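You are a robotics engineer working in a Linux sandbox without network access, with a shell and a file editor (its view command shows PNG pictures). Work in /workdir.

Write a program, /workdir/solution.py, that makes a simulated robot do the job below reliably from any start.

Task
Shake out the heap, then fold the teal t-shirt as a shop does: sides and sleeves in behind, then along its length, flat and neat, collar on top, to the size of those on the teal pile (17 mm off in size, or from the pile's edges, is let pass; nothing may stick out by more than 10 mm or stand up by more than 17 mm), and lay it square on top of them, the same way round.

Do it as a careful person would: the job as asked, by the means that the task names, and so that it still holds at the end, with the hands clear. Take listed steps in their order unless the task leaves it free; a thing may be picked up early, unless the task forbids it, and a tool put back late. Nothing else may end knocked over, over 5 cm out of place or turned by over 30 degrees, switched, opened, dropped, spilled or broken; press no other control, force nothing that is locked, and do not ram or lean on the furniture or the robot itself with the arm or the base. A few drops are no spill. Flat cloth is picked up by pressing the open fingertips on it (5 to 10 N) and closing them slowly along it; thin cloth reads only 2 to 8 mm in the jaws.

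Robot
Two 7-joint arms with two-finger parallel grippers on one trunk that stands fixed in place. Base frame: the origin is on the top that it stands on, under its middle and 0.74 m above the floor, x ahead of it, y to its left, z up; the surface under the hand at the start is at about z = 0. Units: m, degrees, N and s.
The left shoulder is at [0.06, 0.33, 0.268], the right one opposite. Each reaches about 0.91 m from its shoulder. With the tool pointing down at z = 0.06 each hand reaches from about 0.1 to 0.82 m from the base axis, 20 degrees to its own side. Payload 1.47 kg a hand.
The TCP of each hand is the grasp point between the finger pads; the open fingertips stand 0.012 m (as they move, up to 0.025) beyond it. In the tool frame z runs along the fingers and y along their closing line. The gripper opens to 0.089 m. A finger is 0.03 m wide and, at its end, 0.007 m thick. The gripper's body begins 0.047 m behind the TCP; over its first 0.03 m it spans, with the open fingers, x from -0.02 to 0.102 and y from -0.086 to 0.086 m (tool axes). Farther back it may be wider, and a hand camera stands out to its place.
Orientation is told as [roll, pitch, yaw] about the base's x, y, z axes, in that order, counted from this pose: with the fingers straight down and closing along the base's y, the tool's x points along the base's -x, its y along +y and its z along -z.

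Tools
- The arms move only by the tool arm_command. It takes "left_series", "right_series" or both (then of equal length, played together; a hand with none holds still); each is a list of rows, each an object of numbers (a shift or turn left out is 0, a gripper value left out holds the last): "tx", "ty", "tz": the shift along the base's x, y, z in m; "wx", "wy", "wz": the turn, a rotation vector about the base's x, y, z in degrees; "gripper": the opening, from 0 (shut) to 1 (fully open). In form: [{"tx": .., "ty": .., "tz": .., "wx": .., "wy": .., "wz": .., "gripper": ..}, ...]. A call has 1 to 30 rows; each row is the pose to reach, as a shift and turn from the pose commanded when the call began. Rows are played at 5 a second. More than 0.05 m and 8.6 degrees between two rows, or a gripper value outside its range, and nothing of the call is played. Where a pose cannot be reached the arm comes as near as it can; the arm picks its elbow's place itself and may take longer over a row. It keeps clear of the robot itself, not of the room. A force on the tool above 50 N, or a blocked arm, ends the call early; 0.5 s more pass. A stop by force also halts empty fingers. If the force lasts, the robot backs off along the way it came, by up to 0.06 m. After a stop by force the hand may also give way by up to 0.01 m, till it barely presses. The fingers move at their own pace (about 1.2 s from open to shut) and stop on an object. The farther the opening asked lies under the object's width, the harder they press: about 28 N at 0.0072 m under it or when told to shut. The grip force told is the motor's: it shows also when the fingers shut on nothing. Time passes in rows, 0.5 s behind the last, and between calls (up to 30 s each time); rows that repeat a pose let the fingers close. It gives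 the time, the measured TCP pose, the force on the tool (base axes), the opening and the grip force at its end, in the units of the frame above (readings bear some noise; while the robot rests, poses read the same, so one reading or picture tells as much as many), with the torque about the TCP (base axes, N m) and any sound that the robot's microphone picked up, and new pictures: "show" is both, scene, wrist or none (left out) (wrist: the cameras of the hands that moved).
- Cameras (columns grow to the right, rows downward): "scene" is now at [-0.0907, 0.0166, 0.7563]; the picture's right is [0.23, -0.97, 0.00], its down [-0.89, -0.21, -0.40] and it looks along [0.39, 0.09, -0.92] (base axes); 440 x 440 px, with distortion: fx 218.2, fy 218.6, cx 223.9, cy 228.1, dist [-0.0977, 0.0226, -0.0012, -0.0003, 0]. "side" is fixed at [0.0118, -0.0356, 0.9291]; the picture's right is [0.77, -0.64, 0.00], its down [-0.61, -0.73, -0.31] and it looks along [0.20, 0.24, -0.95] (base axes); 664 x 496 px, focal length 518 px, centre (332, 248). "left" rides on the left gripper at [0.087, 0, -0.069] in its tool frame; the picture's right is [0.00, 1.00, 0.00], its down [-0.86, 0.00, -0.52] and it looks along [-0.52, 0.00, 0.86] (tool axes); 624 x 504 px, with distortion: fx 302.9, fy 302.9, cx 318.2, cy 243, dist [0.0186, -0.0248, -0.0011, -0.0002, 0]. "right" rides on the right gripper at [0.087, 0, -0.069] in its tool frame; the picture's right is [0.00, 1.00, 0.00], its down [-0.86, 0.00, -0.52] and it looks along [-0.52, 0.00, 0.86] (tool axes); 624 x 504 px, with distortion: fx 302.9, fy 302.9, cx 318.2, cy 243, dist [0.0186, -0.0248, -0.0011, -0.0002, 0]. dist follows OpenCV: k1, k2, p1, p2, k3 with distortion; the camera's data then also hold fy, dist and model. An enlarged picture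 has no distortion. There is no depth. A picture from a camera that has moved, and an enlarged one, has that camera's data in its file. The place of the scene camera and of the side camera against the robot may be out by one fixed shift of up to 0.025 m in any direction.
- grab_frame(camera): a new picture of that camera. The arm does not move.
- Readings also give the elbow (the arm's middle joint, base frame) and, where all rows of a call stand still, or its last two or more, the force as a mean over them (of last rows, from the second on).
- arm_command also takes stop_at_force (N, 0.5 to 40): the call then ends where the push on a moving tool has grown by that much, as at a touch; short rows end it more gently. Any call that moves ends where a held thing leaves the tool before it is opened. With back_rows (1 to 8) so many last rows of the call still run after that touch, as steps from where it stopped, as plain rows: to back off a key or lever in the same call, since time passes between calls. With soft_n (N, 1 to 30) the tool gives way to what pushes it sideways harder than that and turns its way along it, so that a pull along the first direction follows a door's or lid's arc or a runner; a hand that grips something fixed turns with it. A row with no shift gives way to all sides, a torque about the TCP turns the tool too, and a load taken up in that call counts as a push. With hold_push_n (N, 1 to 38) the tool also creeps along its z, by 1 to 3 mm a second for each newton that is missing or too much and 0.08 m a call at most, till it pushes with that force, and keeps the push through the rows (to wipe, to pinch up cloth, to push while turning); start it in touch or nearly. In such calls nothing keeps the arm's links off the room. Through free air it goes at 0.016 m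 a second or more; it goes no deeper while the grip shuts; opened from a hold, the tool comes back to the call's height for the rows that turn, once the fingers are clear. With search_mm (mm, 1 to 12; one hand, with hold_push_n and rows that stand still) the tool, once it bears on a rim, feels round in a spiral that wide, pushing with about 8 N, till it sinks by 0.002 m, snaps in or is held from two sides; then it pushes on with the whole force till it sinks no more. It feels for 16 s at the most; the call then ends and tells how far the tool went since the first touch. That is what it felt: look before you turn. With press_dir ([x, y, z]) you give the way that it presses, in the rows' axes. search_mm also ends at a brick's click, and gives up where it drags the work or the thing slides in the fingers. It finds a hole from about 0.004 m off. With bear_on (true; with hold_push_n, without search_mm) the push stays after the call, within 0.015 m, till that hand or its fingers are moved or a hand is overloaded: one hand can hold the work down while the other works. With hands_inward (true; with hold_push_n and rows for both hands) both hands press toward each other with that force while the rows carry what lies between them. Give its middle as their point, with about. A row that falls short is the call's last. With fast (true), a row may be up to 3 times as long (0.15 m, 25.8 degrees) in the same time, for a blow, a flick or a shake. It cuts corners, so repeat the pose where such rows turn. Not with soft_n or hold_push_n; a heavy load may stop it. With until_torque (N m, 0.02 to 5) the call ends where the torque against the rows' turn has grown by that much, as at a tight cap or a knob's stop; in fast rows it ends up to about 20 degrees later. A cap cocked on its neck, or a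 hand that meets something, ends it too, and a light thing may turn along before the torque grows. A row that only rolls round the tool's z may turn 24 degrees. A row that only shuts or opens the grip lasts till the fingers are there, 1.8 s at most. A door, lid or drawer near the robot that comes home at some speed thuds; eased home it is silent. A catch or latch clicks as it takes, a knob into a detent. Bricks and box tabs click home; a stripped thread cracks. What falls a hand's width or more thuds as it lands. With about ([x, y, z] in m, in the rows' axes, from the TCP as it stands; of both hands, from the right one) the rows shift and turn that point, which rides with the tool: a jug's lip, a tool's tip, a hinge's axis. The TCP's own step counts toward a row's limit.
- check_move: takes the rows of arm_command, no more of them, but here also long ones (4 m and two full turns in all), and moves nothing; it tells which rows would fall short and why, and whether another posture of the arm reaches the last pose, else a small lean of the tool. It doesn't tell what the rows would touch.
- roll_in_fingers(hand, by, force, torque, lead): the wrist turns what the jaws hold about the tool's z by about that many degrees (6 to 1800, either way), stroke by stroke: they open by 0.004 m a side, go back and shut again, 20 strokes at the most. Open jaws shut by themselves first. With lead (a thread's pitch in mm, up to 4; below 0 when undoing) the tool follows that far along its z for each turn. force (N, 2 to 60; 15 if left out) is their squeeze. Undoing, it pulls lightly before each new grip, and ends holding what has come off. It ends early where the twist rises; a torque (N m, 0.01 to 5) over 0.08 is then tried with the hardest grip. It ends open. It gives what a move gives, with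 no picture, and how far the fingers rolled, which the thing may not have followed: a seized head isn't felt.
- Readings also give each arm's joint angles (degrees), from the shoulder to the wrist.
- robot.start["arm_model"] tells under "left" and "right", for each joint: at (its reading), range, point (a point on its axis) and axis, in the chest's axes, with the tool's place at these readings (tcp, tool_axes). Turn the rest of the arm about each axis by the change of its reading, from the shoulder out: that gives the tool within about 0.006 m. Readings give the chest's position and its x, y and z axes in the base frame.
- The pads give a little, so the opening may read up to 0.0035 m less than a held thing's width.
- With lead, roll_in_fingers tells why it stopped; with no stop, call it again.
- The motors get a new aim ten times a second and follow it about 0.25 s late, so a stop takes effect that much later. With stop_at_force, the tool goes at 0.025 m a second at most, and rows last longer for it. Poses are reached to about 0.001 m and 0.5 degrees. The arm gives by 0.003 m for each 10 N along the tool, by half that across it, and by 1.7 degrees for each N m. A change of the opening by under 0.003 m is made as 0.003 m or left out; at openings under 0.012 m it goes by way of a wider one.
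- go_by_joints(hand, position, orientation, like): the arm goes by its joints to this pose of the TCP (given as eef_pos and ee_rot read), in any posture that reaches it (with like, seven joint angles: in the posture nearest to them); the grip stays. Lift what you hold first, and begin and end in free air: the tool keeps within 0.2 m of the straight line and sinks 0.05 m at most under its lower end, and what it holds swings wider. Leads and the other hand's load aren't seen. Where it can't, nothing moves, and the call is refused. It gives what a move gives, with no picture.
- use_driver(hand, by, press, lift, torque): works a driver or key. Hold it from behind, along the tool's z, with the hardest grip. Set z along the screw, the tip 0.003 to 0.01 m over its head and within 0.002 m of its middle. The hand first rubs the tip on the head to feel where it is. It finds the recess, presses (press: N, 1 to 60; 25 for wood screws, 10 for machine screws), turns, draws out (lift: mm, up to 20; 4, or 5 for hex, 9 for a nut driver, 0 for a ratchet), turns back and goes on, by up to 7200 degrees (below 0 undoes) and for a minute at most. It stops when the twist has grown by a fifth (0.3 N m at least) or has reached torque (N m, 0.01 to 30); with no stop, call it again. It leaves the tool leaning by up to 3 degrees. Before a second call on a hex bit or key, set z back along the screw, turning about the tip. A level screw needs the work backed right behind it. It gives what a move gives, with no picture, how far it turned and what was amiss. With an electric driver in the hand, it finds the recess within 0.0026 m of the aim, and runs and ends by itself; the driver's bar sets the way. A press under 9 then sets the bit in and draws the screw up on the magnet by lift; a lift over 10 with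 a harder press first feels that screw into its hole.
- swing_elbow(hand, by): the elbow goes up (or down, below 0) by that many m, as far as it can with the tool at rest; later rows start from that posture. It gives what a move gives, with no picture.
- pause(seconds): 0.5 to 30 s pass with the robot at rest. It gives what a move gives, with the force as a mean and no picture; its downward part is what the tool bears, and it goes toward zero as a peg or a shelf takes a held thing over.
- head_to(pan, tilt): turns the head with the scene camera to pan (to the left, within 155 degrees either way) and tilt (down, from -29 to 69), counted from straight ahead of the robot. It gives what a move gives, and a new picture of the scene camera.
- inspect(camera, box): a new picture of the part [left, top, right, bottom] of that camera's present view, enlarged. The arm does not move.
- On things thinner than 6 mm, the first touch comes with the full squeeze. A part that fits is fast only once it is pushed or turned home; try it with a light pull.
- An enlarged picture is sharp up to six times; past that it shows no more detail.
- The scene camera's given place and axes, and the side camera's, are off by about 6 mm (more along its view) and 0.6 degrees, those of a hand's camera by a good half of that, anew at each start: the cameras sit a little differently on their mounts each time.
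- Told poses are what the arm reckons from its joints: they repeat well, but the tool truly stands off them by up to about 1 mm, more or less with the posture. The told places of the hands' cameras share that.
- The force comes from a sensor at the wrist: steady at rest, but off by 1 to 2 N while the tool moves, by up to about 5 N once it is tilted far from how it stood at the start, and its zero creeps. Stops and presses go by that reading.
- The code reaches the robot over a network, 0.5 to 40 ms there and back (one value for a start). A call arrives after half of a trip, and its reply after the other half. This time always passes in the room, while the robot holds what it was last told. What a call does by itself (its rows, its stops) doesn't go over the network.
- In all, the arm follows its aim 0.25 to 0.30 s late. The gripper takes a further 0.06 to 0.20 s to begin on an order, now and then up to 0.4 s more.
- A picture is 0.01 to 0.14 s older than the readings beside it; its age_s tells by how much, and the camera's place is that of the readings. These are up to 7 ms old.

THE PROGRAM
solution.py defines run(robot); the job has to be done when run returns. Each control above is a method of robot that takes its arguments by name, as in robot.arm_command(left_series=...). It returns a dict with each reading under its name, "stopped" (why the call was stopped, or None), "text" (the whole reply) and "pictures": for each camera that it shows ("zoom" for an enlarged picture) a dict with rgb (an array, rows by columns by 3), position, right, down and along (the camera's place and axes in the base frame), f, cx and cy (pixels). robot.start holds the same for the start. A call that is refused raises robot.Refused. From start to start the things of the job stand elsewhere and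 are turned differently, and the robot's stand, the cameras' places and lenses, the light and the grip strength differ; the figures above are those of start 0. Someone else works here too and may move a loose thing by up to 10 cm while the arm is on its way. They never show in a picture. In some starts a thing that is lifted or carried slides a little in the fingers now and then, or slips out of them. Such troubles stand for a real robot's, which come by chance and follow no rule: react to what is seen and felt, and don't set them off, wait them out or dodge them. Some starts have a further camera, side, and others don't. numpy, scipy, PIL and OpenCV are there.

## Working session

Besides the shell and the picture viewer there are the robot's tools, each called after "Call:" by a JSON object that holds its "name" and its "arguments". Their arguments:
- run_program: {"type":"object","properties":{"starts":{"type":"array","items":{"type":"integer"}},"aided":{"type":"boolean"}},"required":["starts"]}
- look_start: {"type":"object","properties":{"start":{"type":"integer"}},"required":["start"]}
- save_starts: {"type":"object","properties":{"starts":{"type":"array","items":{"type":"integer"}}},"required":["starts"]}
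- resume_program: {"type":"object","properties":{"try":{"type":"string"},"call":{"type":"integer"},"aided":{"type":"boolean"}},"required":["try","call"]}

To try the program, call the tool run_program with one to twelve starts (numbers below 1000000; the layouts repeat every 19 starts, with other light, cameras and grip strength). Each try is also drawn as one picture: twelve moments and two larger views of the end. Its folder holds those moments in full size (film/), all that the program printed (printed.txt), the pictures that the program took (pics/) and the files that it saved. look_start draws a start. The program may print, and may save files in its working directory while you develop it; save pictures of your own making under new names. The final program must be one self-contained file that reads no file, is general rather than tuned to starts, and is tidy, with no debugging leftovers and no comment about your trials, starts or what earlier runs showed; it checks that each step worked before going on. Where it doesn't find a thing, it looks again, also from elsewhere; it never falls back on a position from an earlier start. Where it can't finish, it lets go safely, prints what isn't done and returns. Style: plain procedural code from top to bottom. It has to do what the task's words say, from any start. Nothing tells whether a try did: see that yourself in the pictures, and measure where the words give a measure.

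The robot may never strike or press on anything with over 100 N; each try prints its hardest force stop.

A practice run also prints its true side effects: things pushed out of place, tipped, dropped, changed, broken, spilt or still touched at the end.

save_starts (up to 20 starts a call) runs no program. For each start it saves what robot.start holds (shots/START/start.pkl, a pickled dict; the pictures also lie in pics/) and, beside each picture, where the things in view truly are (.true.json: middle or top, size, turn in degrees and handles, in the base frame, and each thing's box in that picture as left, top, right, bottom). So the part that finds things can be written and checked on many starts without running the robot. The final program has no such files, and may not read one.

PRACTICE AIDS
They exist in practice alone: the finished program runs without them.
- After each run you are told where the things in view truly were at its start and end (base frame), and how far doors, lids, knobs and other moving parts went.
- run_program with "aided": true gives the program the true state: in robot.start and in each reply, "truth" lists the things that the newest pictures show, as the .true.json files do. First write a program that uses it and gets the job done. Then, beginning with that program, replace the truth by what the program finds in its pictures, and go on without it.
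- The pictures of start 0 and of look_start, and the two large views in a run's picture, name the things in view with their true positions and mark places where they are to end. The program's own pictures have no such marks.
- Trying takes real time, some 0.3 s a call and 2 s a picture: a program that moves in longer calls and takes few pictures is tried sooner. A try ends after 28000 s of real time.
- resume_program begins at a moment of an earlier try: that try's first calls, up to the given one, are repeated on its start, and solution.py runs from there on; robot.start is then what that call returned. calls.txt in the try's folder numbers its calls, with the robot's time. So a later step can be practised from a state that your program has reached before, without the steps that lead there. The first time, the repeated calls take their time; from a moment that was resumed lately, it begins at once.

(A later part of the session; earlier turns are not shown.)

```bash
cd /workdir && cat src/b_motion.py && cat src/c_see.py
```

```text
# ---------------------------------------------------------------- moving
class Halt(Exception):
    """A move or a grasp did not come off; the step may be tried again."""


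class Slip(Halt):
    """The cloth left a hand on the way; holds the legs that were still to go."""


class Spoilt(Exception):
    """The shirt does not lie as a step needs it; it has to be shaken out anew."""


def measured(h):
    r = S['last']
    return np.array(r[h + '_eef_pos']), Rot.from_euler('xyz', r[h + '_ee_rot'], degrees=True).as_matrix() @ DOWN


def take_reading(reply, hands=()):
    """Keeps a reply; the named hands are from now on taken to be aimed where they stand."""
    S['last'] = reply
    for h in hands:
        S['aim'][h] = stance_of(h, *measured(h))
    return reply


def force(h):
    return np.array(S['last'][h + '_wrist_force'])


def opening(h):
    return S['last'][h + '_finger_gap']


def play(robot, rows, gaps, **options):
    """Plays rows of stances (hand -> array) with their openings (hand -> list)."""
    count, k = len(next(iter(rows.values()))), 0
    while k < count:
        series = {}
        for h, V in rows.items():
            p0, R0 = tool_pose(S['aim'][h])
            p, R = tool_pose(V[k:k + 30])
            steps = np.c_[p - p0, Rot.from_matrix(R @ R0.T).as_rotvec(degrees=True)]
            series[h + '_series'] = [dict(zip(('tx', 'ty', 'tz', 'wx', 'wy', 'wz'), map(float, s))) for s in steps]
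            for row, gap in zip(series[h + '_series'], gaps[h][k:]):
                if gap is not None:
                    row['gripper'] = min(float(gap) / FULL, 1.0)
        reply = take_reading(robot.arm_command(**series, **options))
        remark(reply)  #dbg
        if reply['stopped'] or 'out of reach' in reply['text']:
            take_reading(reply, rows)
            if 'left the tool' not in str(reply['stopped']):
                raise Halt('an arm was stopped')
            behind = sum(norm(V[k:k + 30, :3] - S['aim'][h][:3]) + np.abs(wrap(V[k:k + 30, 3] - S['aim'][h][3])) / 200 for h, V in rows.items())
            k += int(behind.argmin())
            for h, V in rows.items():
                S['aim'][h][3] = V[k, 3] + wrap(S['aim'][h][3] - V[k, 3])
            raise Slip([dict({h: V[i] for h, V in rows.items()}, gap=next(iter(gaps.values()))[i]) for i in range(k, count)])
        for h, V in rows.items():
            S['aim'][h] = np.array(V[k:k + 30][-1])
        k += 30


def glide(robot, *legs, step=0.045, turn=8.0, **options):
    """Goes through legs (hand -> stance). A leg may also give 'gap', its own 'step' and its least 'rows'."""
    hands = [h for h in HANDS if any(h in leg for leg in legs)]
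    now = {h: S['aim'][h] for h in hands}
    rows, gaps = {h: [] for h in hands}, {h: [] for h in hands}
    for leg in legs:
        count = leg.get('rows', 1)
        for h in hands:
            p, R = tool_pose(np.linspace(now[h], leg.get(h, now[h]), 5))
            turned = np.degrees(Rot.from_matrix(R[1:] @ np.swapaxes(R[:-1], 1, 2)).magnitude())
            count = max(count, 4 * norm(np.diff(p, axis=0)).max() / leg.get('step', step), 4 * turned.max() / turn)
        count = int(np.ceil(count))
        for h in hands:
            rows[h] += list(np.linspace(now[h], leg.get(h, now[h]), count + 1)[1:])
            gaps[h] += [leg.get('gap') if h in leg else None] * count
            now[h] = rows[h][-1]
    play(robot, {h: np.array(V) for h, V in rows.items()}, gaps, **options)


def past_slips(robot, *legs, **options):
    """Goes through legs, and goes on where the robot stops because cloth left a hand."""
    while legs:
        try:
            legs = glide(robot, *legs, **options)
        except Slip as slip:
            legs = slip.args[0][1:]


def grip(robot, hands, gap):
    take_reading(robot.arm_command(**{h + '_series': [{'gripper': gap / FULL}] for h in hands}))


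def round_base(h, A, B, f):
    """Stances between two others, on a curve round the arm's base."""
    ends = []
    for V in (A, B):
        az, out = angle(V[:2] - BASE[h]), normed(V[:2] - BASE[h])
        ends.append([norm(V[:2] - BASE[h]), az, V[2], wrap(V[3] - az), V[4:] @ out, V[4:] @ left_of(out)])
    r, az, z, cam, ahead, aside = (np.array(ends[0]) + np.outer(f, np.subtract(ends[1], ends[0]))).T
    out = unit(az)
    V = np.c_[BASE[h] + r[:, None] * out, z, az + cam, ahead[:, None] * out + aside[:, None] * left_of(out)]
    V[:, 3] += A[3] - (ends[0][1] + ends[0][3])
    return V


def resting(h):
    out = unit(30.0 if h == 'left' else -3.0)
    return stance(h, BASE[h] + 0.36 * out, 0.2, tilt=5 * out)


def raise_elbow(robot, h):
    """Brings an elbow that has swung aside back on top, if the hand is high enough for that."""
    V = S['aim'][h]
    if norm(np.array(S['last'][h + '_elbow']) - limbs(h, V)[0][11]) > 0.08 and V[2] > 0.15 and slack(h, V) > 0.01:
        log('   elbow', h, np.round(limbs(h, V)[0][11], 2), S['last'][h + '_elbow'], S['last']['time'])  #dbg
        try:
            jump(robot, h, V)
            log('      ->', S['last'][h + '_elbow'], S['last']['time'], S['last'][h + '_joint angles'])  #dbg
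        except robot.Refused as why:
            log('      refused', why)  #dbg
            pass
        S['aim'][h][3] = V[3] + wrap(S['aim'][h][3] - V[3])


def travel(robot, goals, gap=None):
    """Takes empty hands through free air to stances. The other hand, unless it is shut, makes way if it has to."""
    start = dict(S['aim'])
    goals = {h: V for h, V in goals.items() if np.abs(V - start[h]).max() > 1e-6} or goals
    f = np.linspace(0, 1, 7)[1:]
    rest = {h: resting(h) for h in HANDS}
    plans = []
    for aside in ({}, rest) if len(goals) == 1 else ({},):
        end = {**start, **aside, **goals}
        lifted = {h: raised(V, max(HOVER - V[2], 0)) if end[h] is not V else V for h, V in start.items()}
        plans.append([lifted, end])
        for h in HANDS:
            o = OTHER[h]
            plans.append([lifted, {h: end[h], o: lifted[o]}, end])
            plans.append([lifted, {h: rest[h], o: end[o]}, end])
            plans.append([lifted, {h: rest[h], o: lifted[o]}, {h: rest[h], o: end[o]}, end])
    shut = [h for h in HANDS if h not in goals and opening(h) < 0.012]
    best = None
    for plan in [plan for plan in plans if all(leg[h] is start[h] for leg in plan for h in shut)]:
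        ways = {h: np.concatenate([round_base(h, a[h], b[h], f) for a, b in zip(plan, plan[1:])]) for h in HANDS}
        between = apart(*(limbs(h, ways[h])[0] for h in HANDS))
        room = np.minimum.reduce([slack(h, ways[h]) for h in HANDS] + [between])
        length = np.maximum(*(norm(np.diff(ways[h][:, :3], axis=0)) for h in HANDS)).sum()
        score = min(room.min(), ENOUGH) + 0.3 * min(room[-1], ENOUGH) + 0.1 * min(between[1:-2].min(), 0.08) - 0.005 * length - 0.001 * len(plan)
        if best is None or score > best[0]:
            best = score, plan, ways, room.min()
    _, plan, ways, room = best
    if room < 0.005: log('   travel room', round(room, 3), len(plan))  #dbg
    moving = [h for h in HANDS if np.abs(ways[h] - start[h]).max() > 1e-6] or list(goals)
    marks = {h: np.vstack([plan[0][h], ways[h]])[::2] for h in moving}
    for h in moving:
        marks[h][:, 3] = np.unwrap(marks[h][:, 3], period=360)
        if norm(marks[h][:, :3] - start[h][:3]).max() > 0.12:
            raise_elbow(robot, h)
    legs = [dict({h: marks[h][i] for h in moving}, gap=gap if i else None) for i in range(len(marks[moving[0]]))]
    glide(robot, *legs[all(plan[0][h][2] == start[h][2] for h in moving):], step=0.049, turn=8.4)
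    for h in moving:
        V = S['aim'][h]
        S['aim'][h] = stance(h, V, V[2], V[3], V[4:])


def forward(h, q):
    """TCP place, tool axes and the joints' points and axes at these joint angles."""
    model = S['model'][h]
    R, t, points, axes = np.eye(3), np.array(S['chest']), [], []
    for a, p, qi, q0 in zip(model['axis'], model['point'], q, model['at']):
        a, p = normed(np.array(a)), np.array(p)
        points.append(R @ p + t)
        axes.append(R @ a)
        turn = Rot.from_rotvec(a * (qi - q0), degrees=True).as_matrix()
        t, R = t + R @ (p - turn @ p), R @ turn
    return R @ np.array(model['tcp']) + t, R @ np.array(model['tool_axes']).T, np.array(points), np.array(axes)


def jump(robot, h, V):
    """Goes by joints to a stance, in the posture with the elbow on top."""
    p, R = tool_pose(V)
    sign = -1.0 if h == 'left' else 1.0
    az = angle((p - 0.2 * R[:, 2])[:2] - BASE[h])
    q = np.array([sign * az, 10.0, 0.0, 110.0, 0.0, 60.0, sign * wrap(az - V[3])])
    free = [0, 1, 3, 4, 5, 6]
    for _ in range(40):
        t, Q, points, axes = forward(h, q)
        miss = np.r_[p - t, 0.3 * Rot.from_matrix(R @ Q.T).as_rotvec()]
        J = np.r_[np.cross(axes, t - points).T, 0.3 * axes.T][:, free]
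        change = np.degrees(np.linalg.solve(J.T @ J + 1e-4 * np.eye(6), J.T @ miss))
        q[free] += change * min(1.0, 20.0 / max(np.abs(change).max(), 1e-9))
    rpy = Rot.from_matrix(R @ DOWN.T).as_euler('xyz', degrees=True)
    take_reading(robot.go_by_joints(hand=h, position=p.tolist(), orientation=rpy.tolist(), like=wrap(q).tolist()), [h])
    remark(S['last'])  #dbg


def through(marks, spacing=0.04):
    """Places along the straight lines through some marks."""
    marks = np.array(marks, float)
    return np.vstack([marks[0]] + [np.linspace(a, b, int(norm(b - a) / spacing) + 2)[1:] for a, b in zip(marks, marks[1:])])


def free_way(h, points, cam=None):
    """Stances at these places that lean toward or away from the arm's base as little and as evenly as leaves it room."""
    leans = np.arange(-40, 71, 2.0)
    V = np.array([[stance(h, p, p[2], cam)] * len(leans) for p in points])
    V[..., 4:] = leans[:, None] * normed(V[..., :2] - BASE[h])
    wrist = norm(limbs(h, V)[0][..., 7, :2] - BASE[h])
    costs = np.abs(leans) * 2e-4 + 2 * np.maximum(ENOUGH - slack(h, V), 0) + 0.6 * np.maximum(0.15 - wrist, 0)
    change = 3e-4 * np.maximum(np.abs(leans[:, None] - leans) - 6, 0) ** 2
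    for k in range(1, len(V)):
        costs[k] += (costs[k - 1] + change).min(1)
    best = [costs[-1].argmin()]
    for k in range(len(V) - 2, -1, -1):
        best.insert(0, (costs[k] + change[best[0]]).argmin())
    return V[np.arange(len(V)), best]


CAMERA = np.array([0.087, 0, -0.069])
CAMERA_AXES = np.array([[0, 1, 0], [-0.856, 0, -0.517], [-0.517, 0, 0.856]])


def clear_of_fingers(u, v):
    """How far directions in a hand camera's view lie from its open fingers and from the picture's borders."""
    u = np.abs(u)
    past = np.maximum.reduce([0.13 - v, np.minimum(0.68 - v, 0.32 - u), 0.7 * (u - 0.42 - v)])
    return np.minimum.reduce([past, 1.0 - u, v + 0.78])


def viewpoint(points, height, hands=HANDS, sway=0.0):
    """A hand and a stance from which its camera, at a height, has a free view of these places, also when shifted sideways by sway."""
    hull = cv2.convexHull(points.astype(np.float32))[:, 0]
    hull = np.linspace(hull, np.roll(hull, 1, 0), 4)[1:].transpose(1, 0, 2).reshape(-1, 2)[::len(hull) // 12 + 1]
    target, half = middle(points), np.ptp(points, axis=0).mean() / 2
    lean, turn, aim = np.array(list(itertools.product(np.arange(-12.0, 46.0, 6.0), np.arange(-120.0, 121.0, 15.0), (-28, -23, -18, -13)))).T
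    options = []
    for h in hands:
        cam = angle(target - BASE[h]) + turn
        ahead = np.tan(np.radians(lean + aim))
        V = np.c_[np.zeros((len(lean), 3)), cam, lean[:, None] * unit(cam)]
        p, R = tool_pose(V)
        eye = np.c_[target - (ahead * height)[:, None] * unit(cam), np.full(len(lean), height)]
        V[:, :3] = eye - R @ CAMERA - p
        rays = (np.c_[hull, np.zeros(len(hull))] - eye[:, None]) @ R @ CAMERA_AXES.T
        framed = clear_of_fingers(rays[..., 0] / rays[..., 2], rays[..., 1] / rays[..., 2]).min(1)
        balls = limbs(h, V)[0]
        down = np.clip(1 - balls[:, 12:, 2:] / height, 0, 1)
        sight = norm(balls[:, 12:, :2] - eye[:, None, :2] - down * (target - eye[:, None, :2])) - RADII[12:] - down[..., 0] * half
        room = np.minimum(slack(h, V), norm(balls[:, 7, :2] - BASE[h]) - 0.13 - sway) - 0.5 * sway
        effort = np.maximum(norm(V[:, :3] - S['aim'][h][:3]) / 0.25, np.abs(wrap(S['aim'][h][3] - angle(S['aim'][h][:2] - BASE[h])) - turn) / 42)
        score = (np.minimum(room, ENOUGH) + 0.3 * np.minimum(sight.min(1), 0) + 0.3 * np.minimum(framed - 0.05, 0)
                 - 0.02 * np.abs(ahead) - 3e-5 * np.abs(turn) - 0.002 * effort)
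        options.append((score.max() - 0.008 * (h == 'right'), h, V[score.argmax()]))
    _, h, V = max(options, key=lambda option: option[0])
    return h, stance(h, V, V[2], V[3], V[4:])


# ---------------------------------------------------------------- taking and letting go of cloth
def press(robot, spots, push, tolerance=1.7):
    """Comes down from above on stances and corrects their height till each hand bears with this force."""
    zero = {h: force(h)[2] for h in spots}
    aim = dict(spots)
    glide(robot, {h: raised(V, 0.014) for h, V in aim.items()}, dict(aim, rows=2))
    for _ in range(4):
        felt = {h: force(h)[2] - zero[h] for h in spots}
        log('   press', {h[0]: (round(float(felt[h]), 1), round(float(aim[h][2]), 4)) for h in spots})  #dbg
        if all(abs(f - push) < tolerance for f in felt.values()):
            break
        aim = {h: raised(aim[h], np.clip((f - push) * 0.00055, -0.004, 0.006) - (0.001 if f < 0.7 else 0)) for h, f in felt.items()}
        glide(robot, dict(aim, rows=2))


def pinch(robot, spots, inward, gap, push=7.0, least=0.0014):
    """Presses the open fingertips on the cloth at stances and shuts them; a hand that misses tries farther inward."""
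    travel(robot, {h: raised(V, HOVER) for h, V in spots.items()}, gap)
    S['seen'] = None
    for _ in range(3):
        press(robot, spots, push)
        grip(robot, spots, 0.0)
        tell('pinched', list(spots))  #dbg
        spots = {h: V + np.r_[0.004 * inward[h], 0, 0, 0, 0] for h, V in spots.items() if opening(h) < least}
        if not spots:
            return
        gap, push = gap + 0.008, push + 1.0
        glide(robot, dict({h: raised(S['aim'][h], 0.006) for h in spots}, gap=0.012, rows=2),
              dict({h: raised(V, 0.03) for h, V in spots.items()}, gap=gap, rows=3))
    raise Halt('the fingers did not get hold of the cloth')


def let_go(robot):
    """Opens both hands where they are and takes them to rest."""
    for _ in range(3):
        try:
            take_reading(S['last'], HANDS)
            glide(robot, dict({h: raised(V, 0.004) for h, V in S['aim'].items()}, gap=0.04, rows=3),
                  {h: raised(V, np.clip(0.12 - V[2], 0.004, 0.06)) for h, V in S['aim'].items()})
            return travel(robot, {h: resting(h) for h in HANDS}, FULL)
        except (Halt, robot.Refused):
            pass


# ---------------------------------------------------------------- pictures
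def project(pic, P):
    d = np.asarray(P, float) - pic['position']
    z = d @ pic['along']
    x, y = d @ pic['right'] / np.maximum(z, 1e-3), d @ pic['down'] / np.maximum(z, 1e-3)
    r2 = x * x + y * y
    if pic.get('dist') is not None:
        k1, k2, p1, p2, k3 = pic['dist']
        s = 1 + k1 * r2 + k2 * r2 ** 2 + k3 * r2 ** 3
        x, y = x * s + 2 * p1 * x * y + p2 * (r2 + 2 * x * x), y * s + p1 * (r2 + 2 * y * y) + 2 * p2 * x * y
    uv = np.stack([pic['f'] * x + pic['cx'], pic.get('fy', pic['f']) * y + pic['cy']], -1)
    return np.where(((z < 0.01) | (r2 > 2.6))[..., None], -1e4, uv)


def grid(centre, half, cell):
    """Places on a square of the table, with x along the columns and y along the rows."""
    a = np.arange(-half, half + cell / 2, cell)
    return np.stack(np.meshgrid(centre[0] + a, centre[1] + a), -1)


def sample(pic, image, G, z=0.0):
    """What an image of this picture shows at places of a grid, at height z."""
    uv = project(pic, np.dstack([G, np.broadcast_to(z, G.shape[:2])])).astype(np.float32)
    return cv2.remap(image.astype(np.float32), uv[..., 0], uv[..., 1], cv2.INTER_LINEAR)


def blur(image, sigma):
    return cv2.GaussianBlur(image.astype(np.float32), (0, 0), sigma)


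def opened(mask, size):
    return cv2.morphologyEx(mask.astype(np.uint8), cv2.MORPH_OPEN, np.ones((size, size), np.uint8)) > 0


def grown(mask, size):
    return cv2.dilate(mask.astype(np.uint8), np.ones((size, size), np.uint8)) > 0


def tealness(pic):
    r, g, b = blur(pic['rgb'], 0.8).transpose(2, 0, 1)
    return (np.minimum(g, 1.25 * b) - r) / (g + r + 20)


def shading(pic, fine, coarse):
    light = np.log(pic['rgb'].mean(2) + 5)
    return blur(light, fine) - blur(light, coarse)


def past_fingers(pic):
    """The part of a hand camera's picture that its open fingers leave free."""
    v, u = np.indices(pic['rgb'].shape[:2])
    return clear_of_fingers((u - pic['cx']) / pic['f'], (v - pic['cy']) / pic['f']) > 0


def patches(mask, G, least=0.004):
    """Outlines of the patches in a mask that cover at least that area, the largest first."""
    cell = G[0, 1, 0] - G[0, 0, 0]
    found = cv2.findContours(mask.astype(np.uint8), cv2.RETR_EXTERNAL, cv2.CHAIN_APPROX_NONE)[0]
    found = sorted((c for c in found if cv2.contourArea(c) * cell ** 2 >= least), key=cv2.contourArea, reverse=True)
    return [G[c[:, 0, 1], c[:, 0, 0]] for c in found]


def filled(o, G):
    cells = np.round((o - G[0, 0]) / (G[0, 1, 0] - G[0, 0, 0])).astype(np.int32)
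    return cv2.fillPoly(np.zeros(G.shape[:2], np.uint8), [cells], 1) > 0


def area(o):
    return cv2.contourArea(o.astype(np.float32))


def depth_in(o, p):
    return cv2.pointPolygonTest(o.astype(np.float32), (float(p[0]), float(p[1])), True)


def extent(o, p, u, half=0.008):
    """How far an outline reaches from p along u, within a narrow lane."""
    lane = np.abs((o - p) @ left_of(u)) < half
    if not lane.any():
        raise Spoilt('the cloth does not lie as it should')
    far = (o[lane] - p) @ u
    return float(np.median(far[far > far.max() - 0.02]))


def straightest(points, guess, span, both=True, cell=0.001):
    """The direction near a guess along which the points (and, with both, across which) line up best."""
    def sharpness(a):
        bins = [np.bincount(((c - c.min()) / cell).astype(int) + 8, minlength=1) for c in (points @ unit(a + 90), points @ unit(a))]
        return sum(np.sum(np.convolve(b, np.hanning(11)) ** 2) for b in bins[:1 + both])
    return max(guess + np.arange(-span, span + 0.1, 0.5), key=sharpness)


def heights(pics, G, low, high):
    """Height of the surface over a grid, from two pictures of a hand camera."""
    grains = [shading(pic, 0.8, 3) for pic in pics]
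    levels = np.arange(low, high, 0.0015)
    scores = []
    for z in levels:
        a, b = (sample(pic, grain, G, z) for pic, grain in zip(pics, grains))
        scores.append(blur(a * b, 5) / np.sqrt(blur(a * a, 5) * blur(b * b, 5) + 1e-12))
    return cv2.medianBlur(levels[np.argmax(scores, 0)].astype(np.float32), 5)


# ---------------------------------------------------------------- the table
ROOM = grid([0.4, 0.2], 0.95, 0.01)


def past_robot(pic):
    """The part of a picture that the arms and the mast leave free."""
    chains = [(np.array([[0, 0, 0], [-0.02, 0, 0.68]]), 0.045)]
    for h in HANDS:
        tcp, _, joints, _ = forward(h, S['last'][h + '_joint angles'])
        chains.append((np.vstack([np.r_[BASE[h], 0], joints[1:], tcp]), 0.095))
    free = np.ones(pic['rgb'].shape[:2], np.uint8)
    for chain, radius in chains:
        for p in np.linspace(chain[:-1], chain[1:], 12).reshape(-1, 3):
            u, v = project(pic, p)
            depth = (p - pic['position']) @ pic['along']
            if u > -1e3 and depth > 0.3:
                cv2.circle(free, (int(u), int(v)), int(pic['f'] * radius / depth), 0, -1)
    return free > 0


def top_view(pic, usable):
    """A picture laid on the table's plane: what it sees, its warmth, its greenness and its teal."""
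    r, g, b = np.log(blur(pic['rgb'], 1.0) + 3).transpose(2, 0, 1)
    return dict(seen=sample(pic, usable, ROOM) > 0.99, warm=sample(pic, r - b, ROOM),
                green=sample(pic, blur(g - 0.6 * r - 0.4 * b, 1.5), ROOM), teal=sample(pic, tealness(pic), ROOM) > 0.06)


def edge_lengths(view, normal):
    """For each offset along a normal, the length of line at which the table's colour gives way to another."""
    def at(name, k):
        return cv2.warpAffine(view[name].astype(np.float32), np.c_[np.eye(2), -k * normal], view[name].shape[::-1])
    usable = (at('plain', -1.5) > 0.99) & (at('plain', 1.5) > 0.99) & (at('warm', -1.5) > view['wood'] - 0.15)
    step = sum(np.clip((at(name, -1.5) - at(name, 1.5))[usable] / size, -1, 1) for name, size in (('warm', 0.2), ('green', 0.04)))
    return np.bincount(np.round(ROOM[usable] @ normal / 0.01).astype(int) + 200, step, 400) * 0.005


def table_edges(head_views, hand_views, near):
    """The table's edges as (outward normal, offset, wall). A wall is the one at the table's 'back' or one at an 'end'."""
    views = []
    for view in head_views + hand_views:
        plain = view['seen'] & ~grown(view['teal'], 5)
        close = plain & (norm(ROOM - near) < 0.45)
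        if close.sum() > 200:
            wood = np.percentile(view['warm'][close], 70)
            views.append(dict(view, wood=wood, plain=plain & ~grown(view['warm'] > wood + 0.4, 5), rough=any(view is v for v in head_views)))
    def lengths(a):
        return sum(np.convolve(edge_lengths(v, unit(a)), [0.1, 0.25, 0.3, 0.25, 0.1] if v['rough'] else [1.0], 'same') for v in views)
    def strength(a):
        return sum(lengths(a + turn).max() ** 2 for turn in (0, 90, 180, 270))
    along = max(np.arange(0.0, 90.0, 2.0), key=strength)
    along = max(along + np.arange(-1.5, 1.6, 0.5), key=strength)
    lines = []
    for a in along + np.array([0, 90, 180, 270]):
        found = lengths(a)
        found[:int(max(p @ unit(a) for p in (near, *BASE.values())) / 0.01) + 208] = 0
        k = np.argmax(found * np.linspace(1.6, 0.4, 400))
        if found[k] > 0.04:
            lines.append((unit(a), (k - 200) * 0.01))
    over = np.array([ROOM @ normal - offset for normal, offset in lines])
    edges = []
    for i, (normal, offset) in enumerate(lines):
        beyond = (over[i] > 0.03) & (over[i] < 0.25) & (np.delete(over, i, 0) < -0.05).all(0)
        before = (over < -0.03).all(0) & (over[i] > -0.25)
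        drops = [np.median(tones[before & v['plain']], 0) - tones[beyond & v['plain']]
                 for v in views if (before & v['plain']).any() for tones in [np.dstack([v['warm'] - 4.5 * v['green'], v['green']])]]
        if sum(map(len, drops)) > 50:
            greyer, redder = np.median(np.concatenate(drops), 0)
            log('   edge', int(angle(normal)), round(offset, 2), round(greyer, 2), round(redder, 3))  #dbg
            if greyer > 0.11 or redder > 0.012:
                edges.append((normal, offset, bool(greyer > 0.11)))
    backs = [wall and any(not w and n @ normal < -0.9 and o + offset < 1.0 for n, o, w in edges) for normal, offset, wall in edges]
    return [(normal, offset, wall and ('back' if back or not any(backs) else 'end')) for (normal, offset, wall), back in zip(edges, backs)]


# ---------------------------------------------------------------- the shirt in a picture
def body_frame(o, e):
    """Middle of the hem, direction to the collar and the body's width, from an outline and a rough direction."""
    for _ in range(2):
        s = o @ e - np.percentile(o @ e, 5)
        sides = o[(s > 0.035) & (s < 0.19)]
        if len(sides) < 20:
            raise Spoilt('the shirt does not lie open')
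        e = unit(straightest(sides, angle(e), 20, both=False))
    t = sides @ left_of(e)
    mid = (t.max() + t.min()) / 2
    low, high = np.median(t[t < mid]), np.median(t[t > mid])
    centre = (sides @ e).mean() * e + (low + high) / 2 * left_of(e)
    return centre - extent(o, centre, -e, 0.07) * e, e, high - low


def print_mask(teal, red, inside):
    return ~grown(~inside, 5) & (teal < 0.55 * np.median(teal[inside])) & (red > 1.2 * np.median(red[inside]))


def printed(pic, o, z):
    """Outlines of the print within a piece of teal cloth, the largest first."""
    G = grid(middle(o), np.ptp(o, axis=0).max() / 2 + 0.01, 0.001)
    return patches(print_mask(sample(pic, tealness(pic), G, z), sample(pic, pic['rgb'][..., 0], G, z), filled(o, G)), G, 1e-5)


def print_pose(pic, o, z):
    """Middle of the printed disc and the direction across the wings in it, if they show."""
    marks = printed(pic, o, z)
    if not marks or not 0.004 < area(marks[0]) < 0.011:
        return None
    G = grid(middle(marks[0]), 0.09, 0.001)
    emblem = filled(marks[0], G)
    disc = cv2.morphologyEx(emblem.astype(np.uint8), cv2.MORPH_OPEN, cv2.getStructuringElement(cv2.MORPH_ELLIPSE, (51, 51))) > 0
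    wings = G[emblem & ~grown(disc, 11)]
    if not disc.any() or len(wings) < 30:
        return None
    return G[disc].mean(0), np.linalg.svd(wings - wings.mean(0), full_matrices=False)[2][1]
```

```bash
cd /workdir && sed -n 1,380p src/d_job.py
```

```text
# ---------------------------------------------------------------- looking about
def picture(robot, camera):
    reply = robot.grab_frame(camera=camera)
    truth(reply)  #dbg
    return reply['pictures'][camera]


def look_from_above(robot, points, height, hands=HANDS):
    h, V = viewpoint(points, height, hands)
    travel(robot, {h: V, OTHER[h]: resting(OTHER[h])} if len(hands) == 2 else {h: V}, FULL)
    return h, picture(robot, h)


def turn_head(robot, target):
    d = np.asarray(target) - S['head']
    reply = robot.head_to(pan=float(angle(d)), tilt=float(min(np.degrees(np.arctan2(-d[2], norm(d[:2]))), 66.0)))
    return take_reading(reply)['pictures']['scene']


def on_table(p):
    """How far places lie inside the table's edges."""
    return np.min([offset - p @ normal for normal, offset, _ in S['edges']] + [0.95 - norm(p - [0.06, 0.0])], 0)


def off_pile(p):
    """How far places lie outside the pile."""
    if not S.get('pile'):
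        return np.ones(np.shape(p)[:-1])
    pile = S['pile']
    return np.maximum(np.abs((p - pile['centre']) @ pile['up']) - pile['length'] / 2,
                      np.abs((p - pile['centre']) @ left_of(pile['up'])) - pile['width'] / 2)


def obstacles(p):
    """How far places lie from the table's edges, the robot and the other things."""
    cells = np.clip(np.round((p - ROOM[0, 0]) / 0.01).astype(int), 0, len(ROOM) - 1)
    gaps = [offset - p @ normal - (0.035 if wall else 0.0) for normal, offset, wall in S['edges']]
    gaps += [norm(p - base) - 0.085 for base in BASE.values()] + [norm(p - [0.02, 0.0]) - 0.11]
    return np.min(gaps + [S['clutter'][cells[..., 1], cells[..., 0]] - 0.02], 0)


def clearance(p):
    """How far places lie from all that the spread shirt has to keep off."""
    return np.minimum(obstacles(p), off_pile(p) - 0.02)


def teal_patches(pic, G, z):
    return patches(opened((sample(pic, tealness(pic), G, z) > 0.06) & (on_table(G) > -0.06) & (off_pile(G) > 0.012), 3), G)


def head_search(robot):
    """Rough place of the loose shirt, from the head."""
    travel(robot, {h: resting(h) for h in HANDS}, FULL)
    for a in (0, 50, -50):
        pic = turn_head(robot, np.r_[0.4 * unit(a), 0])
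        found = patches((sample(pic, tealness(pic), ROOM, 0.02) > 0.06) & (on_table(ROOM) > -0.05) & (off_pile(ROOM) > 0.05), ROOM)
        if found:
            return widened(found[0], 0.04)
    raise Spoilt('the shirt is nowhere to be seen')


def widened(o, by):
    return o + by * normed(o - middle(o))


def see_shirt(robot, name='', z=0.003):
    """A picture of the whole shirt from above, and its outline."""
    if S['seen'] is None:
        for attempt in range(4):
            _, pic = look_from_above(robot, S['shirt'], np.clip(0.3 + 0.45 * np.ptp(S['shirt'], axis=0).max(), 0.4, 0.53))
            G = grid(middle(S['shirt']), 0.45, 0.002)
            found = teal_patches(pic, G, z)
            if not found:
                S['shirt'] = head_search(robot)
                continue
            o = found[0]
            keep(name, pic, o, z)  #dbg
            cut = filled(o, G) & grown(sample(pic, past_fingers(pic), G, z) < 0.5, 3)
            S['shirt'], S['seen'] = np.vstack([o] + [ring(p, 0.06) for p in G[cut][::10]]), (pic, o)
            if not cut.any() or attempt > 1:
                break
    if S['seen'] is None:
        raise Spoilt('the shirt is nowhere to be seen')
    return S['seen']


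def relief(robot, centre, low, high, name=''):
    """Two pictures from above a place, a grid over it and the heights there."""
    h, V = viewpoint(ring(centre, 0.16), low + 0.35, sway=0.035)
    aside = np.r_[0.035 * unit(V[3] + 90), 0, 0, 0, 0]
    if norm((V + aside - S['aim'][h])[:2]) > norm((V - aside - S['aim'][h])[:2]):
        aside = -aside
    travel(robot, {h: V + aside, OTHER[h]: resting(OTHER[h])}, FULL)
    pics = [picture(robot, h)]
    glide(robot, {h: S['aim'][h] - 2 * aside}, {h: S['aim'][h] - 2 * aside})
    pics.append(picture(robot, h))
    G = grid(centre, 0.18, 0.001)
    H = heights(pics, G, low - 0.006, high)
    keep_relief(name, pics, G, H, low)  #dbg
    return pics, G, H


def pile_in(pic, near, top):
    """The pile's place, direction and size, if it shows in this picture."""
    G = grid(near, 0.4, 0.002)
    for o in patches(opened((sample(pic, tealness(pic), G, top - 0.01) > 0.06) & (on_table(G) > -0.06), 3), G, 0.025):
        pose = print_pose(pic, o, top)
        if pose and area(o) < 0.06 and area(o) > 0.85 * np.prod(cv2.minAreaRect(o.astype(np.float32))[1]):
            disc, up = pose
            up = up * np.sign(extent(o, disc, up, 0.05) - extent(o, disc, -up, 0.05))
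            back, front = extent(o, disc, -up, 0.05), ((o - disc) @ up).max()
            width = sum(extent(o, disc, side * left_of(up), 0.05) for side in (1, -1))
            return dict(centre=disc + (front - back) / 2 * up, up=up, length=front + back + 0.005, width=width + 0.003, top=top, disc=disc)


def find_pile(robot, guesses, unseen):
    """Looks at the likely places, then at the parts of the table not yet seen, till the pile is found."""
    guesses = list(guesses)
    for _ in range(6):
        target = guesses.pop(0) if guesses else ROOM[np.unravel_index(blur(unseen, 9).argmax(), unseen.shape)]
        _, pic = look_from_above(robot, ring(target, 0.16), 0.42)
        view = top_view(pic, past_fingers(pic) & past_robot(pic))
        unseen = unseen & ~view['seen'] & (norm(ROOM - target) > 0.1)
        save('search', pic['rgb'][::2, ::2, ::-1])  #dbg
        pile = pile_in(pic, target, S['top'])
        if pile:
            log('pile', {k: np.round(v, 3).tolist() for k, v in pile.items()}, round(angle(pile['up']), 1))  #dbg
            return pile
        guesses += [middle(o) for o in patches(view['teal'] & (on_table(ROOM) > 0), ROOM, 0.008)
                    if min(norm(middle(o) - p) for p in [target] + guesses) > 0.05 and norm(middle(o) - middle(S['shirt'])) > 0.15]
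    raise Spoilt('the pile is nowhere to be seen')


def survey(robot):
    """Finds the table's edges, the heap, the pile and the other things."""
    pics = robot.start['pictures']
    S['head'] = np.array(pics['scene']['position'])
    heads = [pics['scene']] + [turn_head(robot, np.r_[0.3 * unit(a), 0]) for a in (65, -40)]
    heads = [top_view(pic, past_robot(pic)) for pic in heads]
    hands = [top_view(pics[h], past_robot(pics[h]) & past_fingers(pics[h])) for h in HANDS]
    S['edges'] = table_edges(heads, hands, np.array([0.25, 0.1]))
    inside = on_table(ROOM) > 0
    teal = patches(heads[0]['teal'] & inside, ROOM, 0.0015) or patches(np.any([v['teal'] for v in heads + hands], 0) & inside, ROOM, 0.0015)
    if not teal:
        raise Spoilt('no teal cloth is to be seen')
    prints = [np.sum(filled(o, ROOM) & ~heads[0]['teal']) > 25 for o in teal]
    loose = int(np.argmin(prints))
    S['shirt'] = ring(middle(teal[loose]), 0.16)
    seen = np.any([v['seen'] for v in heads + hands], 0)
    wood = np.median(heads[0]['warm'][heads[0]['seen'] & inside])
    clutter = opened(np.any([v['seen'] & (v['warm'] > wood + 0.6) for v in heads], 0) & (on_table(ROOM) > 0.04), 4)
    S['clutter'] = cv2.distanceTransform((~clutter).astype(np.uint8), cv2.DIST_L2, 5) * 0.01
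    log('shirt', [np.round(middle(o), 2) for o in teal], prints, clutter.sum(), ROOM[clutter].mean(0) if clutter.any() else '')  #dbg
    for h in HANDS[::-1]:
        jump(robot, h, resting(h))
    S['top'] = 0.04
    unseen = (on_table(ROOM) > 0.08) & ~seen & (np.min([norm(ROOM - p) for p in (*BASE.values(), [0, 0])], 0) > 0.14)
    pile = find_pile(robot, [middle(o) for k, o in enumerate(teal) if k != loose and area(o) > 0.015], unseen)
    pics, G, H = relief(robot, pile['centre'], 0.0, 0.09, 'pile')
    S['top'] = float(np.median(H[norm(G - pile['centre']) < 0.07]))
    S['pile'] = pile_in(pics[0], pile['centre'], S['top']) or pile
    log('pile', {k: np.round(v, 3).tolist() for k, v in S['pile'].items()}, round(angle(S['pile']['up']), 1))  #dbg


# ---------------------------------------------------------------- shaking out
BODY_WIDTH, BODY_LENGTH, SHOULDER_LENGTH = 0.32, 0.43, 0.406       # the last is taken 0.09 m beside the middle
FOOTPRINT = np.array([(s, side * t) for side in (1, -1) for s, t in ((-0.22, 0.0), (-0.22, 0.08), (-0.22, 0.16), (-0.15, 0.16), (-0.08, 0.16), (0.0, 0.165),
                                                                     (0.07, 0.2), (0.125, 0.2), (0.17, 0.13), (0.215, 0.05), (0.1, 0.06), (-0.08, 0.06))])
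HIGH = 0.37
# Places along the spread shirt and heights of the hands as they lay it by its sleeves, and by its hem.
BY_SLEEVES = ((-0.1, 0.355), (-0.2, 0.35), (-0.18, 0.30), (-0.075, 0.18), (0.045, 0.04), (0.11, 0.006))
BY_HEM = ((-0.17, 0.08), (-0.05, 0.3), (0.08, 0.45), (0.23, 0.445), (0.19, 0.40), (0.06, 0.25), (-0.1, 0.06), (-0.2, 0.006))


def footprint(centre, e):
    return centre + FOOTPRINT[:, :1] * e + FOOTPRINT[:, 1:] * left_of(e)


def working_room(centre, e):
    """How much room (below 0) the hands lack to lay the shirt out at this place and make its folds there."""
    d = left_of(e)
    def room(folds, spins):
        ways = [arc((centre + s0 * e + t0 * d, centre + s1 * e + t1 * d, along, 0.01), 3, 0.5, 0, 0) for s0, t0, s1, t1, along in folds]
        return max(share_out(ways, 12, spins)[0], -0.03)
    needed = [room([(-0.215, t, 0.185, t, d) for t in (0.068, -0.068)], NO_SPINS) + 0.004]
    needed += [room([(0.1, side * 0.2, 0.1, -side * 0.01, e), (-0.2, side * 0.155, -0.2, side * 0.04, e)], CORNER_SPINS) for side in (1, -1)]
    for half, stroke in ((0.235, BY_SLEEVES[1::2]), (0.145, BY_HEM[3::2])):
        needed += [min(slack(h, V), norm(V[:2] - BASE[h]) - 0.14) for s, z in stroke for h, V in holding([(centre + s * e, z)], S['sign'] * e, half)[0].items()]
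    log('   place', np.round(centre, 2), round(angle(e)), np.round(needed, 3)) if P.get('v') else 0  #dbg
    return min(min(needed) - 0.016, 0)


def work_place():
    """Middle and direction for the spread shirt. It is turned over on its way to the pile, so its collar points against the pile's."""
    S['sign'] = -1 if S['pile']['up'][0] > 0 else 1
    C = ROOM[(on_table(ROOM) > 0.15) & (ROOM[..., 0] > 0.25)]
    options = []
    for a in np.arange(-40.0, 41.0, 10.0):
        e, across = S['sign'] * unit(a), unit(a + 90)
        reach = np.array([norm(C + s * e + side * 0.07 * across - BASE[h]) for s in (-0.21, 0.2) for h, side in zip(HANDS, (1, -1))])
        sides = np.max([np.min([np.maximum(norm(C + 0.1 * e + 0.2 * side * across - BASE[h]), norm(C - 0.2 * e + 0.15 * side * across - BASE[OTHER[h]]))
                                for h in HANDS], 0) for side in (1, -1)], 0)
        clear = clearance(footprint(C[:, None], e)).min(1)
        score = (np.minimum(clear, 0.015) + 0.2 * np.minimum(reach.min(0) - 0.28, 0) - 0.15 * np.maximum(np.maximum(reach.max(0), sides), 0.74)
                 - 2e-4 * abs(a) - 3e-4 * max(abs(wrap(angle(-e) - angle(S['pile']['up']))) - 35, 0))
        for _ in range(4):
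            k = np.argmax(score + 0.01 * clear - 0.02 * reach.max(0))
            options.append((score[k], C[k], e))
            score[norm(C - C[k]) < 0.016] = -1
    best = None
    for bound, centre, e in sorted(options, key=lambda option: -option[0])[:14]:
        if best is None or bound > best[0] + 0.002:
            score = bound + working_room(centre, e)
            best = (score, centre, e) if best is None or score > best[0] else best
    log('work place', np.round(best[1], 3), round(angle(best[2])), round(best[0], 3))  #dbg
    return best[1:]


def shaking_place():
    """Where the shirt is held up: over the work place, and turned so that the head sees one of its faces."""
    centre, e = S['place']
    view = angle(centre - S['head'][:2])
    return centre, unit(np.clip(angle(S['sign'] * e), view - 25, view + 25))


def end_of(o, tip, toward):
    """A place to pinch at a tip of the cloth, and the way inward from it."""
    q = o[norm(o - tip) < 0.035].mean(0)
    inward = normed(toward - q)
    return q + 0.006 * inward, inward


SPINS = (0.0, 30.0, -30.0, 60.0, -60.0)
CORNER_SPINS = (0.0,), (0.0, 30.0, -30.0, 60.0, -60.0, 90.0)


def end_stance(q, inward):
    return np.array([[q[0], q[1], 0.002, angle(inward), 0, 0]])


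def reach_ends(ends, orders=(HANDS, HANDS[::-1])):
    """The room and the stances for taking two ends of the cloth at once and lifting them."""
    options = []
    for order in orders:
        room, ways = share_out([end_stance(*end) for end in ends], spins=(SPINS, SPINS), orders=[order])
        grips = {h: V[0] for h, V in ways.items()}
        options.append((min(room, room_along(lifting(grips)[0]) + 0.012) if room > 0 else room, grips))
    return max(options, key=lambda option: option[0])


def pinch_ends(robot, ends, orders=(HANDS, HANDS[::-1]), least=0.012):
    """Takes two ends of the cloth at once, if there is room for that."""
    room, grips = reach_ends(ends, orders)
    log('both ends: room', round(room, 3), {h: np.round(V, 2).tolist() for h, V in grips.items()})  #dbg
    if room > least:
        pinch(robot, grips, {h: inward for h, (_, inward) in zip(grips, ends)}, 0.03, push=6.0)
    return room > least


def draw_out(robot, ends):
    """Takes one end with one hand and draws the cloth out in a line, then takes the end that trails with the other."""
    centre, ahead = shaking_place()
    options = []
    for (h, side), (end, other) in itertools.product(zip(HANDS, (1, -1)), (ends, ends[::-1])):
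        V, room, _ = (best[0] for best in postures(h, end_stance(*end), 1, SPINS))
        u = unit(angle(end[0] - other[0]) + np.arange(-40.0, 41.0, 5.0))
        goals, tails = other[0] + 0.5 * u, other[0] + 0.18 * u
        rooms = np.min([clearance(other[0] + k * u) + 0.08 - 0.2 * k for k in (0.25, 0.4, 0.5)]
                       + [0.72 - norm(tails - BASE[OTHER[h]]), 0.65 - norm(goals - BASE[h]), norm(goals - BASE[h]) - 0.3, 0.1 * side * u[:, 1]], 0)
        k = np.argmax(np.minimum(rooms, 0.04) + 0.03 * u @ u[8])
        options.append((min(room, rooms[k]), h, V[0], end[1], [(goals[k], 0.06)]))
        across = side * left_of(ahead)
        options.append((min(room, 0.01) - 1e-3 * norm(end[0] - BASE[h]), h, V[0], end[1],
                        [(end[0], 0.3), (centre - 0.15 * across, 0.38), (centre - 0.02 * across, 0.25), (centre + 0.24 * across, 0.06)]))
    room, h, V, inward, way = max(options, key=lambda option: option[0])
    goal, second = way[-1][0], OTHER[h]
    log('draw', h, np.round(goal, 3), round(room, 3), len(way))  #dbg
    if room < 0:
        raise Spoilt('the shirt is out of reach')
    travel(robot, {h: raised(V, HOVER), second: resting(second)}, 0.03)
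    pinch(robot, {h: V}, {h: inward}, 0.03, push=5.5)
    cam = V[3] if len(way) == 1 else np.clip(V[3], -60, 60)
    glide(robot, {h: raised(V, 0.035) - np.r_[0.03 * inward, 0, 0, 0, 0]}, *[{h: W} for W in free_way(h, through([np.r_[p, z] for p, z in way], 0.09), cam)])
    behind = goal + (0.3 if len(way) == 1 else 0.4) * normed((V[:2] if len(way) == 1 else way[-2][0]) - goal)
    _, pic = look_from_above(robot, ring(behind, 0.17), 0.42, [second])
    found = teal_patches(pic, grid(behind, 0.4, 0.002), 0.003)
    if not found or opening(h) < 0.001:
        raise Halt('the shirt slipped from the hand')
    o = found[0]
    keep('dragged', pic, o, 0.003)  #dbg
    q, inward = end_of(o, o[norm(o - goal).argmax()], goal)
    V, rooms, costs = postures(second, end_stance(q, inward), 25, SPINS)
    rooms = np.minimum(rooms, apart(limbs(second, V[:, 0])[0], limbs(h, S['aim'][h])[0]))
    if rooms.max() < 0.005:
        raise Halt('the trailing end is out of reach')
    pinch(robot, {second: V[np.argmax(rooms - costs), 0]}, {second: inward}, 0.03, push=5.5)


def take_heap(robot):
    """Takes the two ends of the cloth that lie farthest apart."""
    _, o = see_shirt(robot, 'heap')
    spans = norm(o[:, None] - o[None])
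    ends = [end_of(o, o[k], middle(o)) for k in np.unravel_index(spans.argmax(), spans.shape)]
    if not pinch_ends(robot, ends):
        draw_out(robot, ends)


def holding(marks, ahead, half, cams=(None, None), spacing=0.04):
    """Legs for both hands, side by side, through marks (place, height)."""
    points = through([np.r_[p, z] for p, z in marks], spacing)
    ways = [free_way(h, points + np.r_[side * half * left_of(ahead), 0], cam) for h, side, cam in zip(HANDS, (1, -1), cams)]
    return [dict(zip(HANDS, pair)) for pair in zip(*ways)]


def lifting(grips):
    """Legs that bring both hands from their grips to holding the shirt up, their half distance and their cameras' directions there."""
    centre, ahead = shaking_place()
    turn = wrap(angle(left_of(ahead)) - angle(grips['left'] - grips['right']))
    cams = []
    for h, side in zip(HANDS, (1, -1)):
        az = angle(centre + side * 0.2 * left_of(ahead) - BASE[h])
        cams.append(az + np.clip(grips[h][3] + turn - az, -100, 100))
    half = np.clip(norm(grips['left'][:2] - grips['right'][:2]) / 2, 0.12, 0.19)
    return [{h: raised(grips[h], 0.05) for h in HANDS}] + holding([(centre, 0.25), (centre, HIGH)], ahead, half, cams, 0.2), half, cams


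def front_shows(pic, centre, ahead, z):
    """Whether the print hangs down on the side of the held shirt that faces the head."""
    G = grid([0.0, 0.1], 0.2, 0.002)
    P = np.dstack([centre + G[..., :1] * left_of(ahead), z - G[..., 1]])
    teal, red = (sample(pic, image, P[..., :2], P[..., 2]) for image in (tealness(pic), pic['rgb'][..., 0]))
    save('hang', sample(pic, pic['rgb'], P[..., :2], P[..., 2])[..., ::-1])  #dbg
    found = patches(opened(teal > 0.025, 5), G)
    if not found:
        return False
    o = found[0]
    top = np.mean([o[np.argmin(o[:, 1] + 3 * np.abs(o[:, 0] - t)), 1] for t in (-0.1, 0.1)])
    inside = filled(cv2.convexHull(o.astype(np.float32))[:, 0], G) & (np.abs(G[..., 0]) < 0.1) & (G[..., 1] < top + 0.15)
    below = print_mask(teal, red, inside) & (G[..., 1] > top + 0.055)
    log('hang top', round(top, 3), 'print', below.sum())  #dbg
    return below.sum() > 40


def hold_up(robot):
    """Lifts the shirt by the two ends held, stretches it and shakes it. Returns the hands' half distance and their cameras' directions."""
    centre, ahead = shaking_place()
    legs, half, cams = lifting(S['aim'])
    glide(robot, *legs)
    slackened = force('right') - force('left')
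    pull = 0.0
    while half < 0.29 and pull < 1.6:
        half += 0.02 if pull < 0.5 else 0.01
        glide(robot, *holding([(centre, HIGH)], ahead, half, cams))
        pull = (force('right') - force('left') - slackened)[:2] @ left_of(ahead) / 2
    log('stretch', round(half, 3), round(pull, 1))  #dbg
    if pull < 1.0:
        raise Halt('the shirt is not held by both hands')
    half -= 0.006
    top = holding([(centre, HIGH)], ahead, half, cams)[0]
    low = {h: V + np.r_[0.02 * ahead, -0.07, 0, 0, 0] for h, V in top.items()}
    glide(robot, low, top, low, top, step=0.14, turn=24, fast=True)
    return half, cams


def setting_down(line, u, order, half):
    """Legs that turn the held shirt till its ends lie on a line, the first hand's farther along u, and set them down."""
    centre, ahead = shaking_place()
    side = 1 if order == HANDS else -1
    turn = wrap(angle(side * u) - angle(left_of(ahead)))
    legs = [dict(S['aim'])]
    for k, z, apart_by in ((0.25, 0.33, 0.18), (0.6, 0.25, 0.18), (0.9, 0.16, half), (1.0, 0.05, half), (1.0, 0.01, half)):
        cams = [S['aim'][h][3] + k * (wrap(angle(line + (1 if h == order[0] else -1) * half * u - BASE[h])) - S['aim'][h][3]) for h in HANDS]
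        legs += holding([(centre + k * (line - centre), z)], unit(angle(ahead) + k * turn), apart_by, cams)
    return legs


def change_hands(robot):
    """Sets the sleeves down, one beyond the other, and takes each with the other hand. This turns the shirt round."""
```

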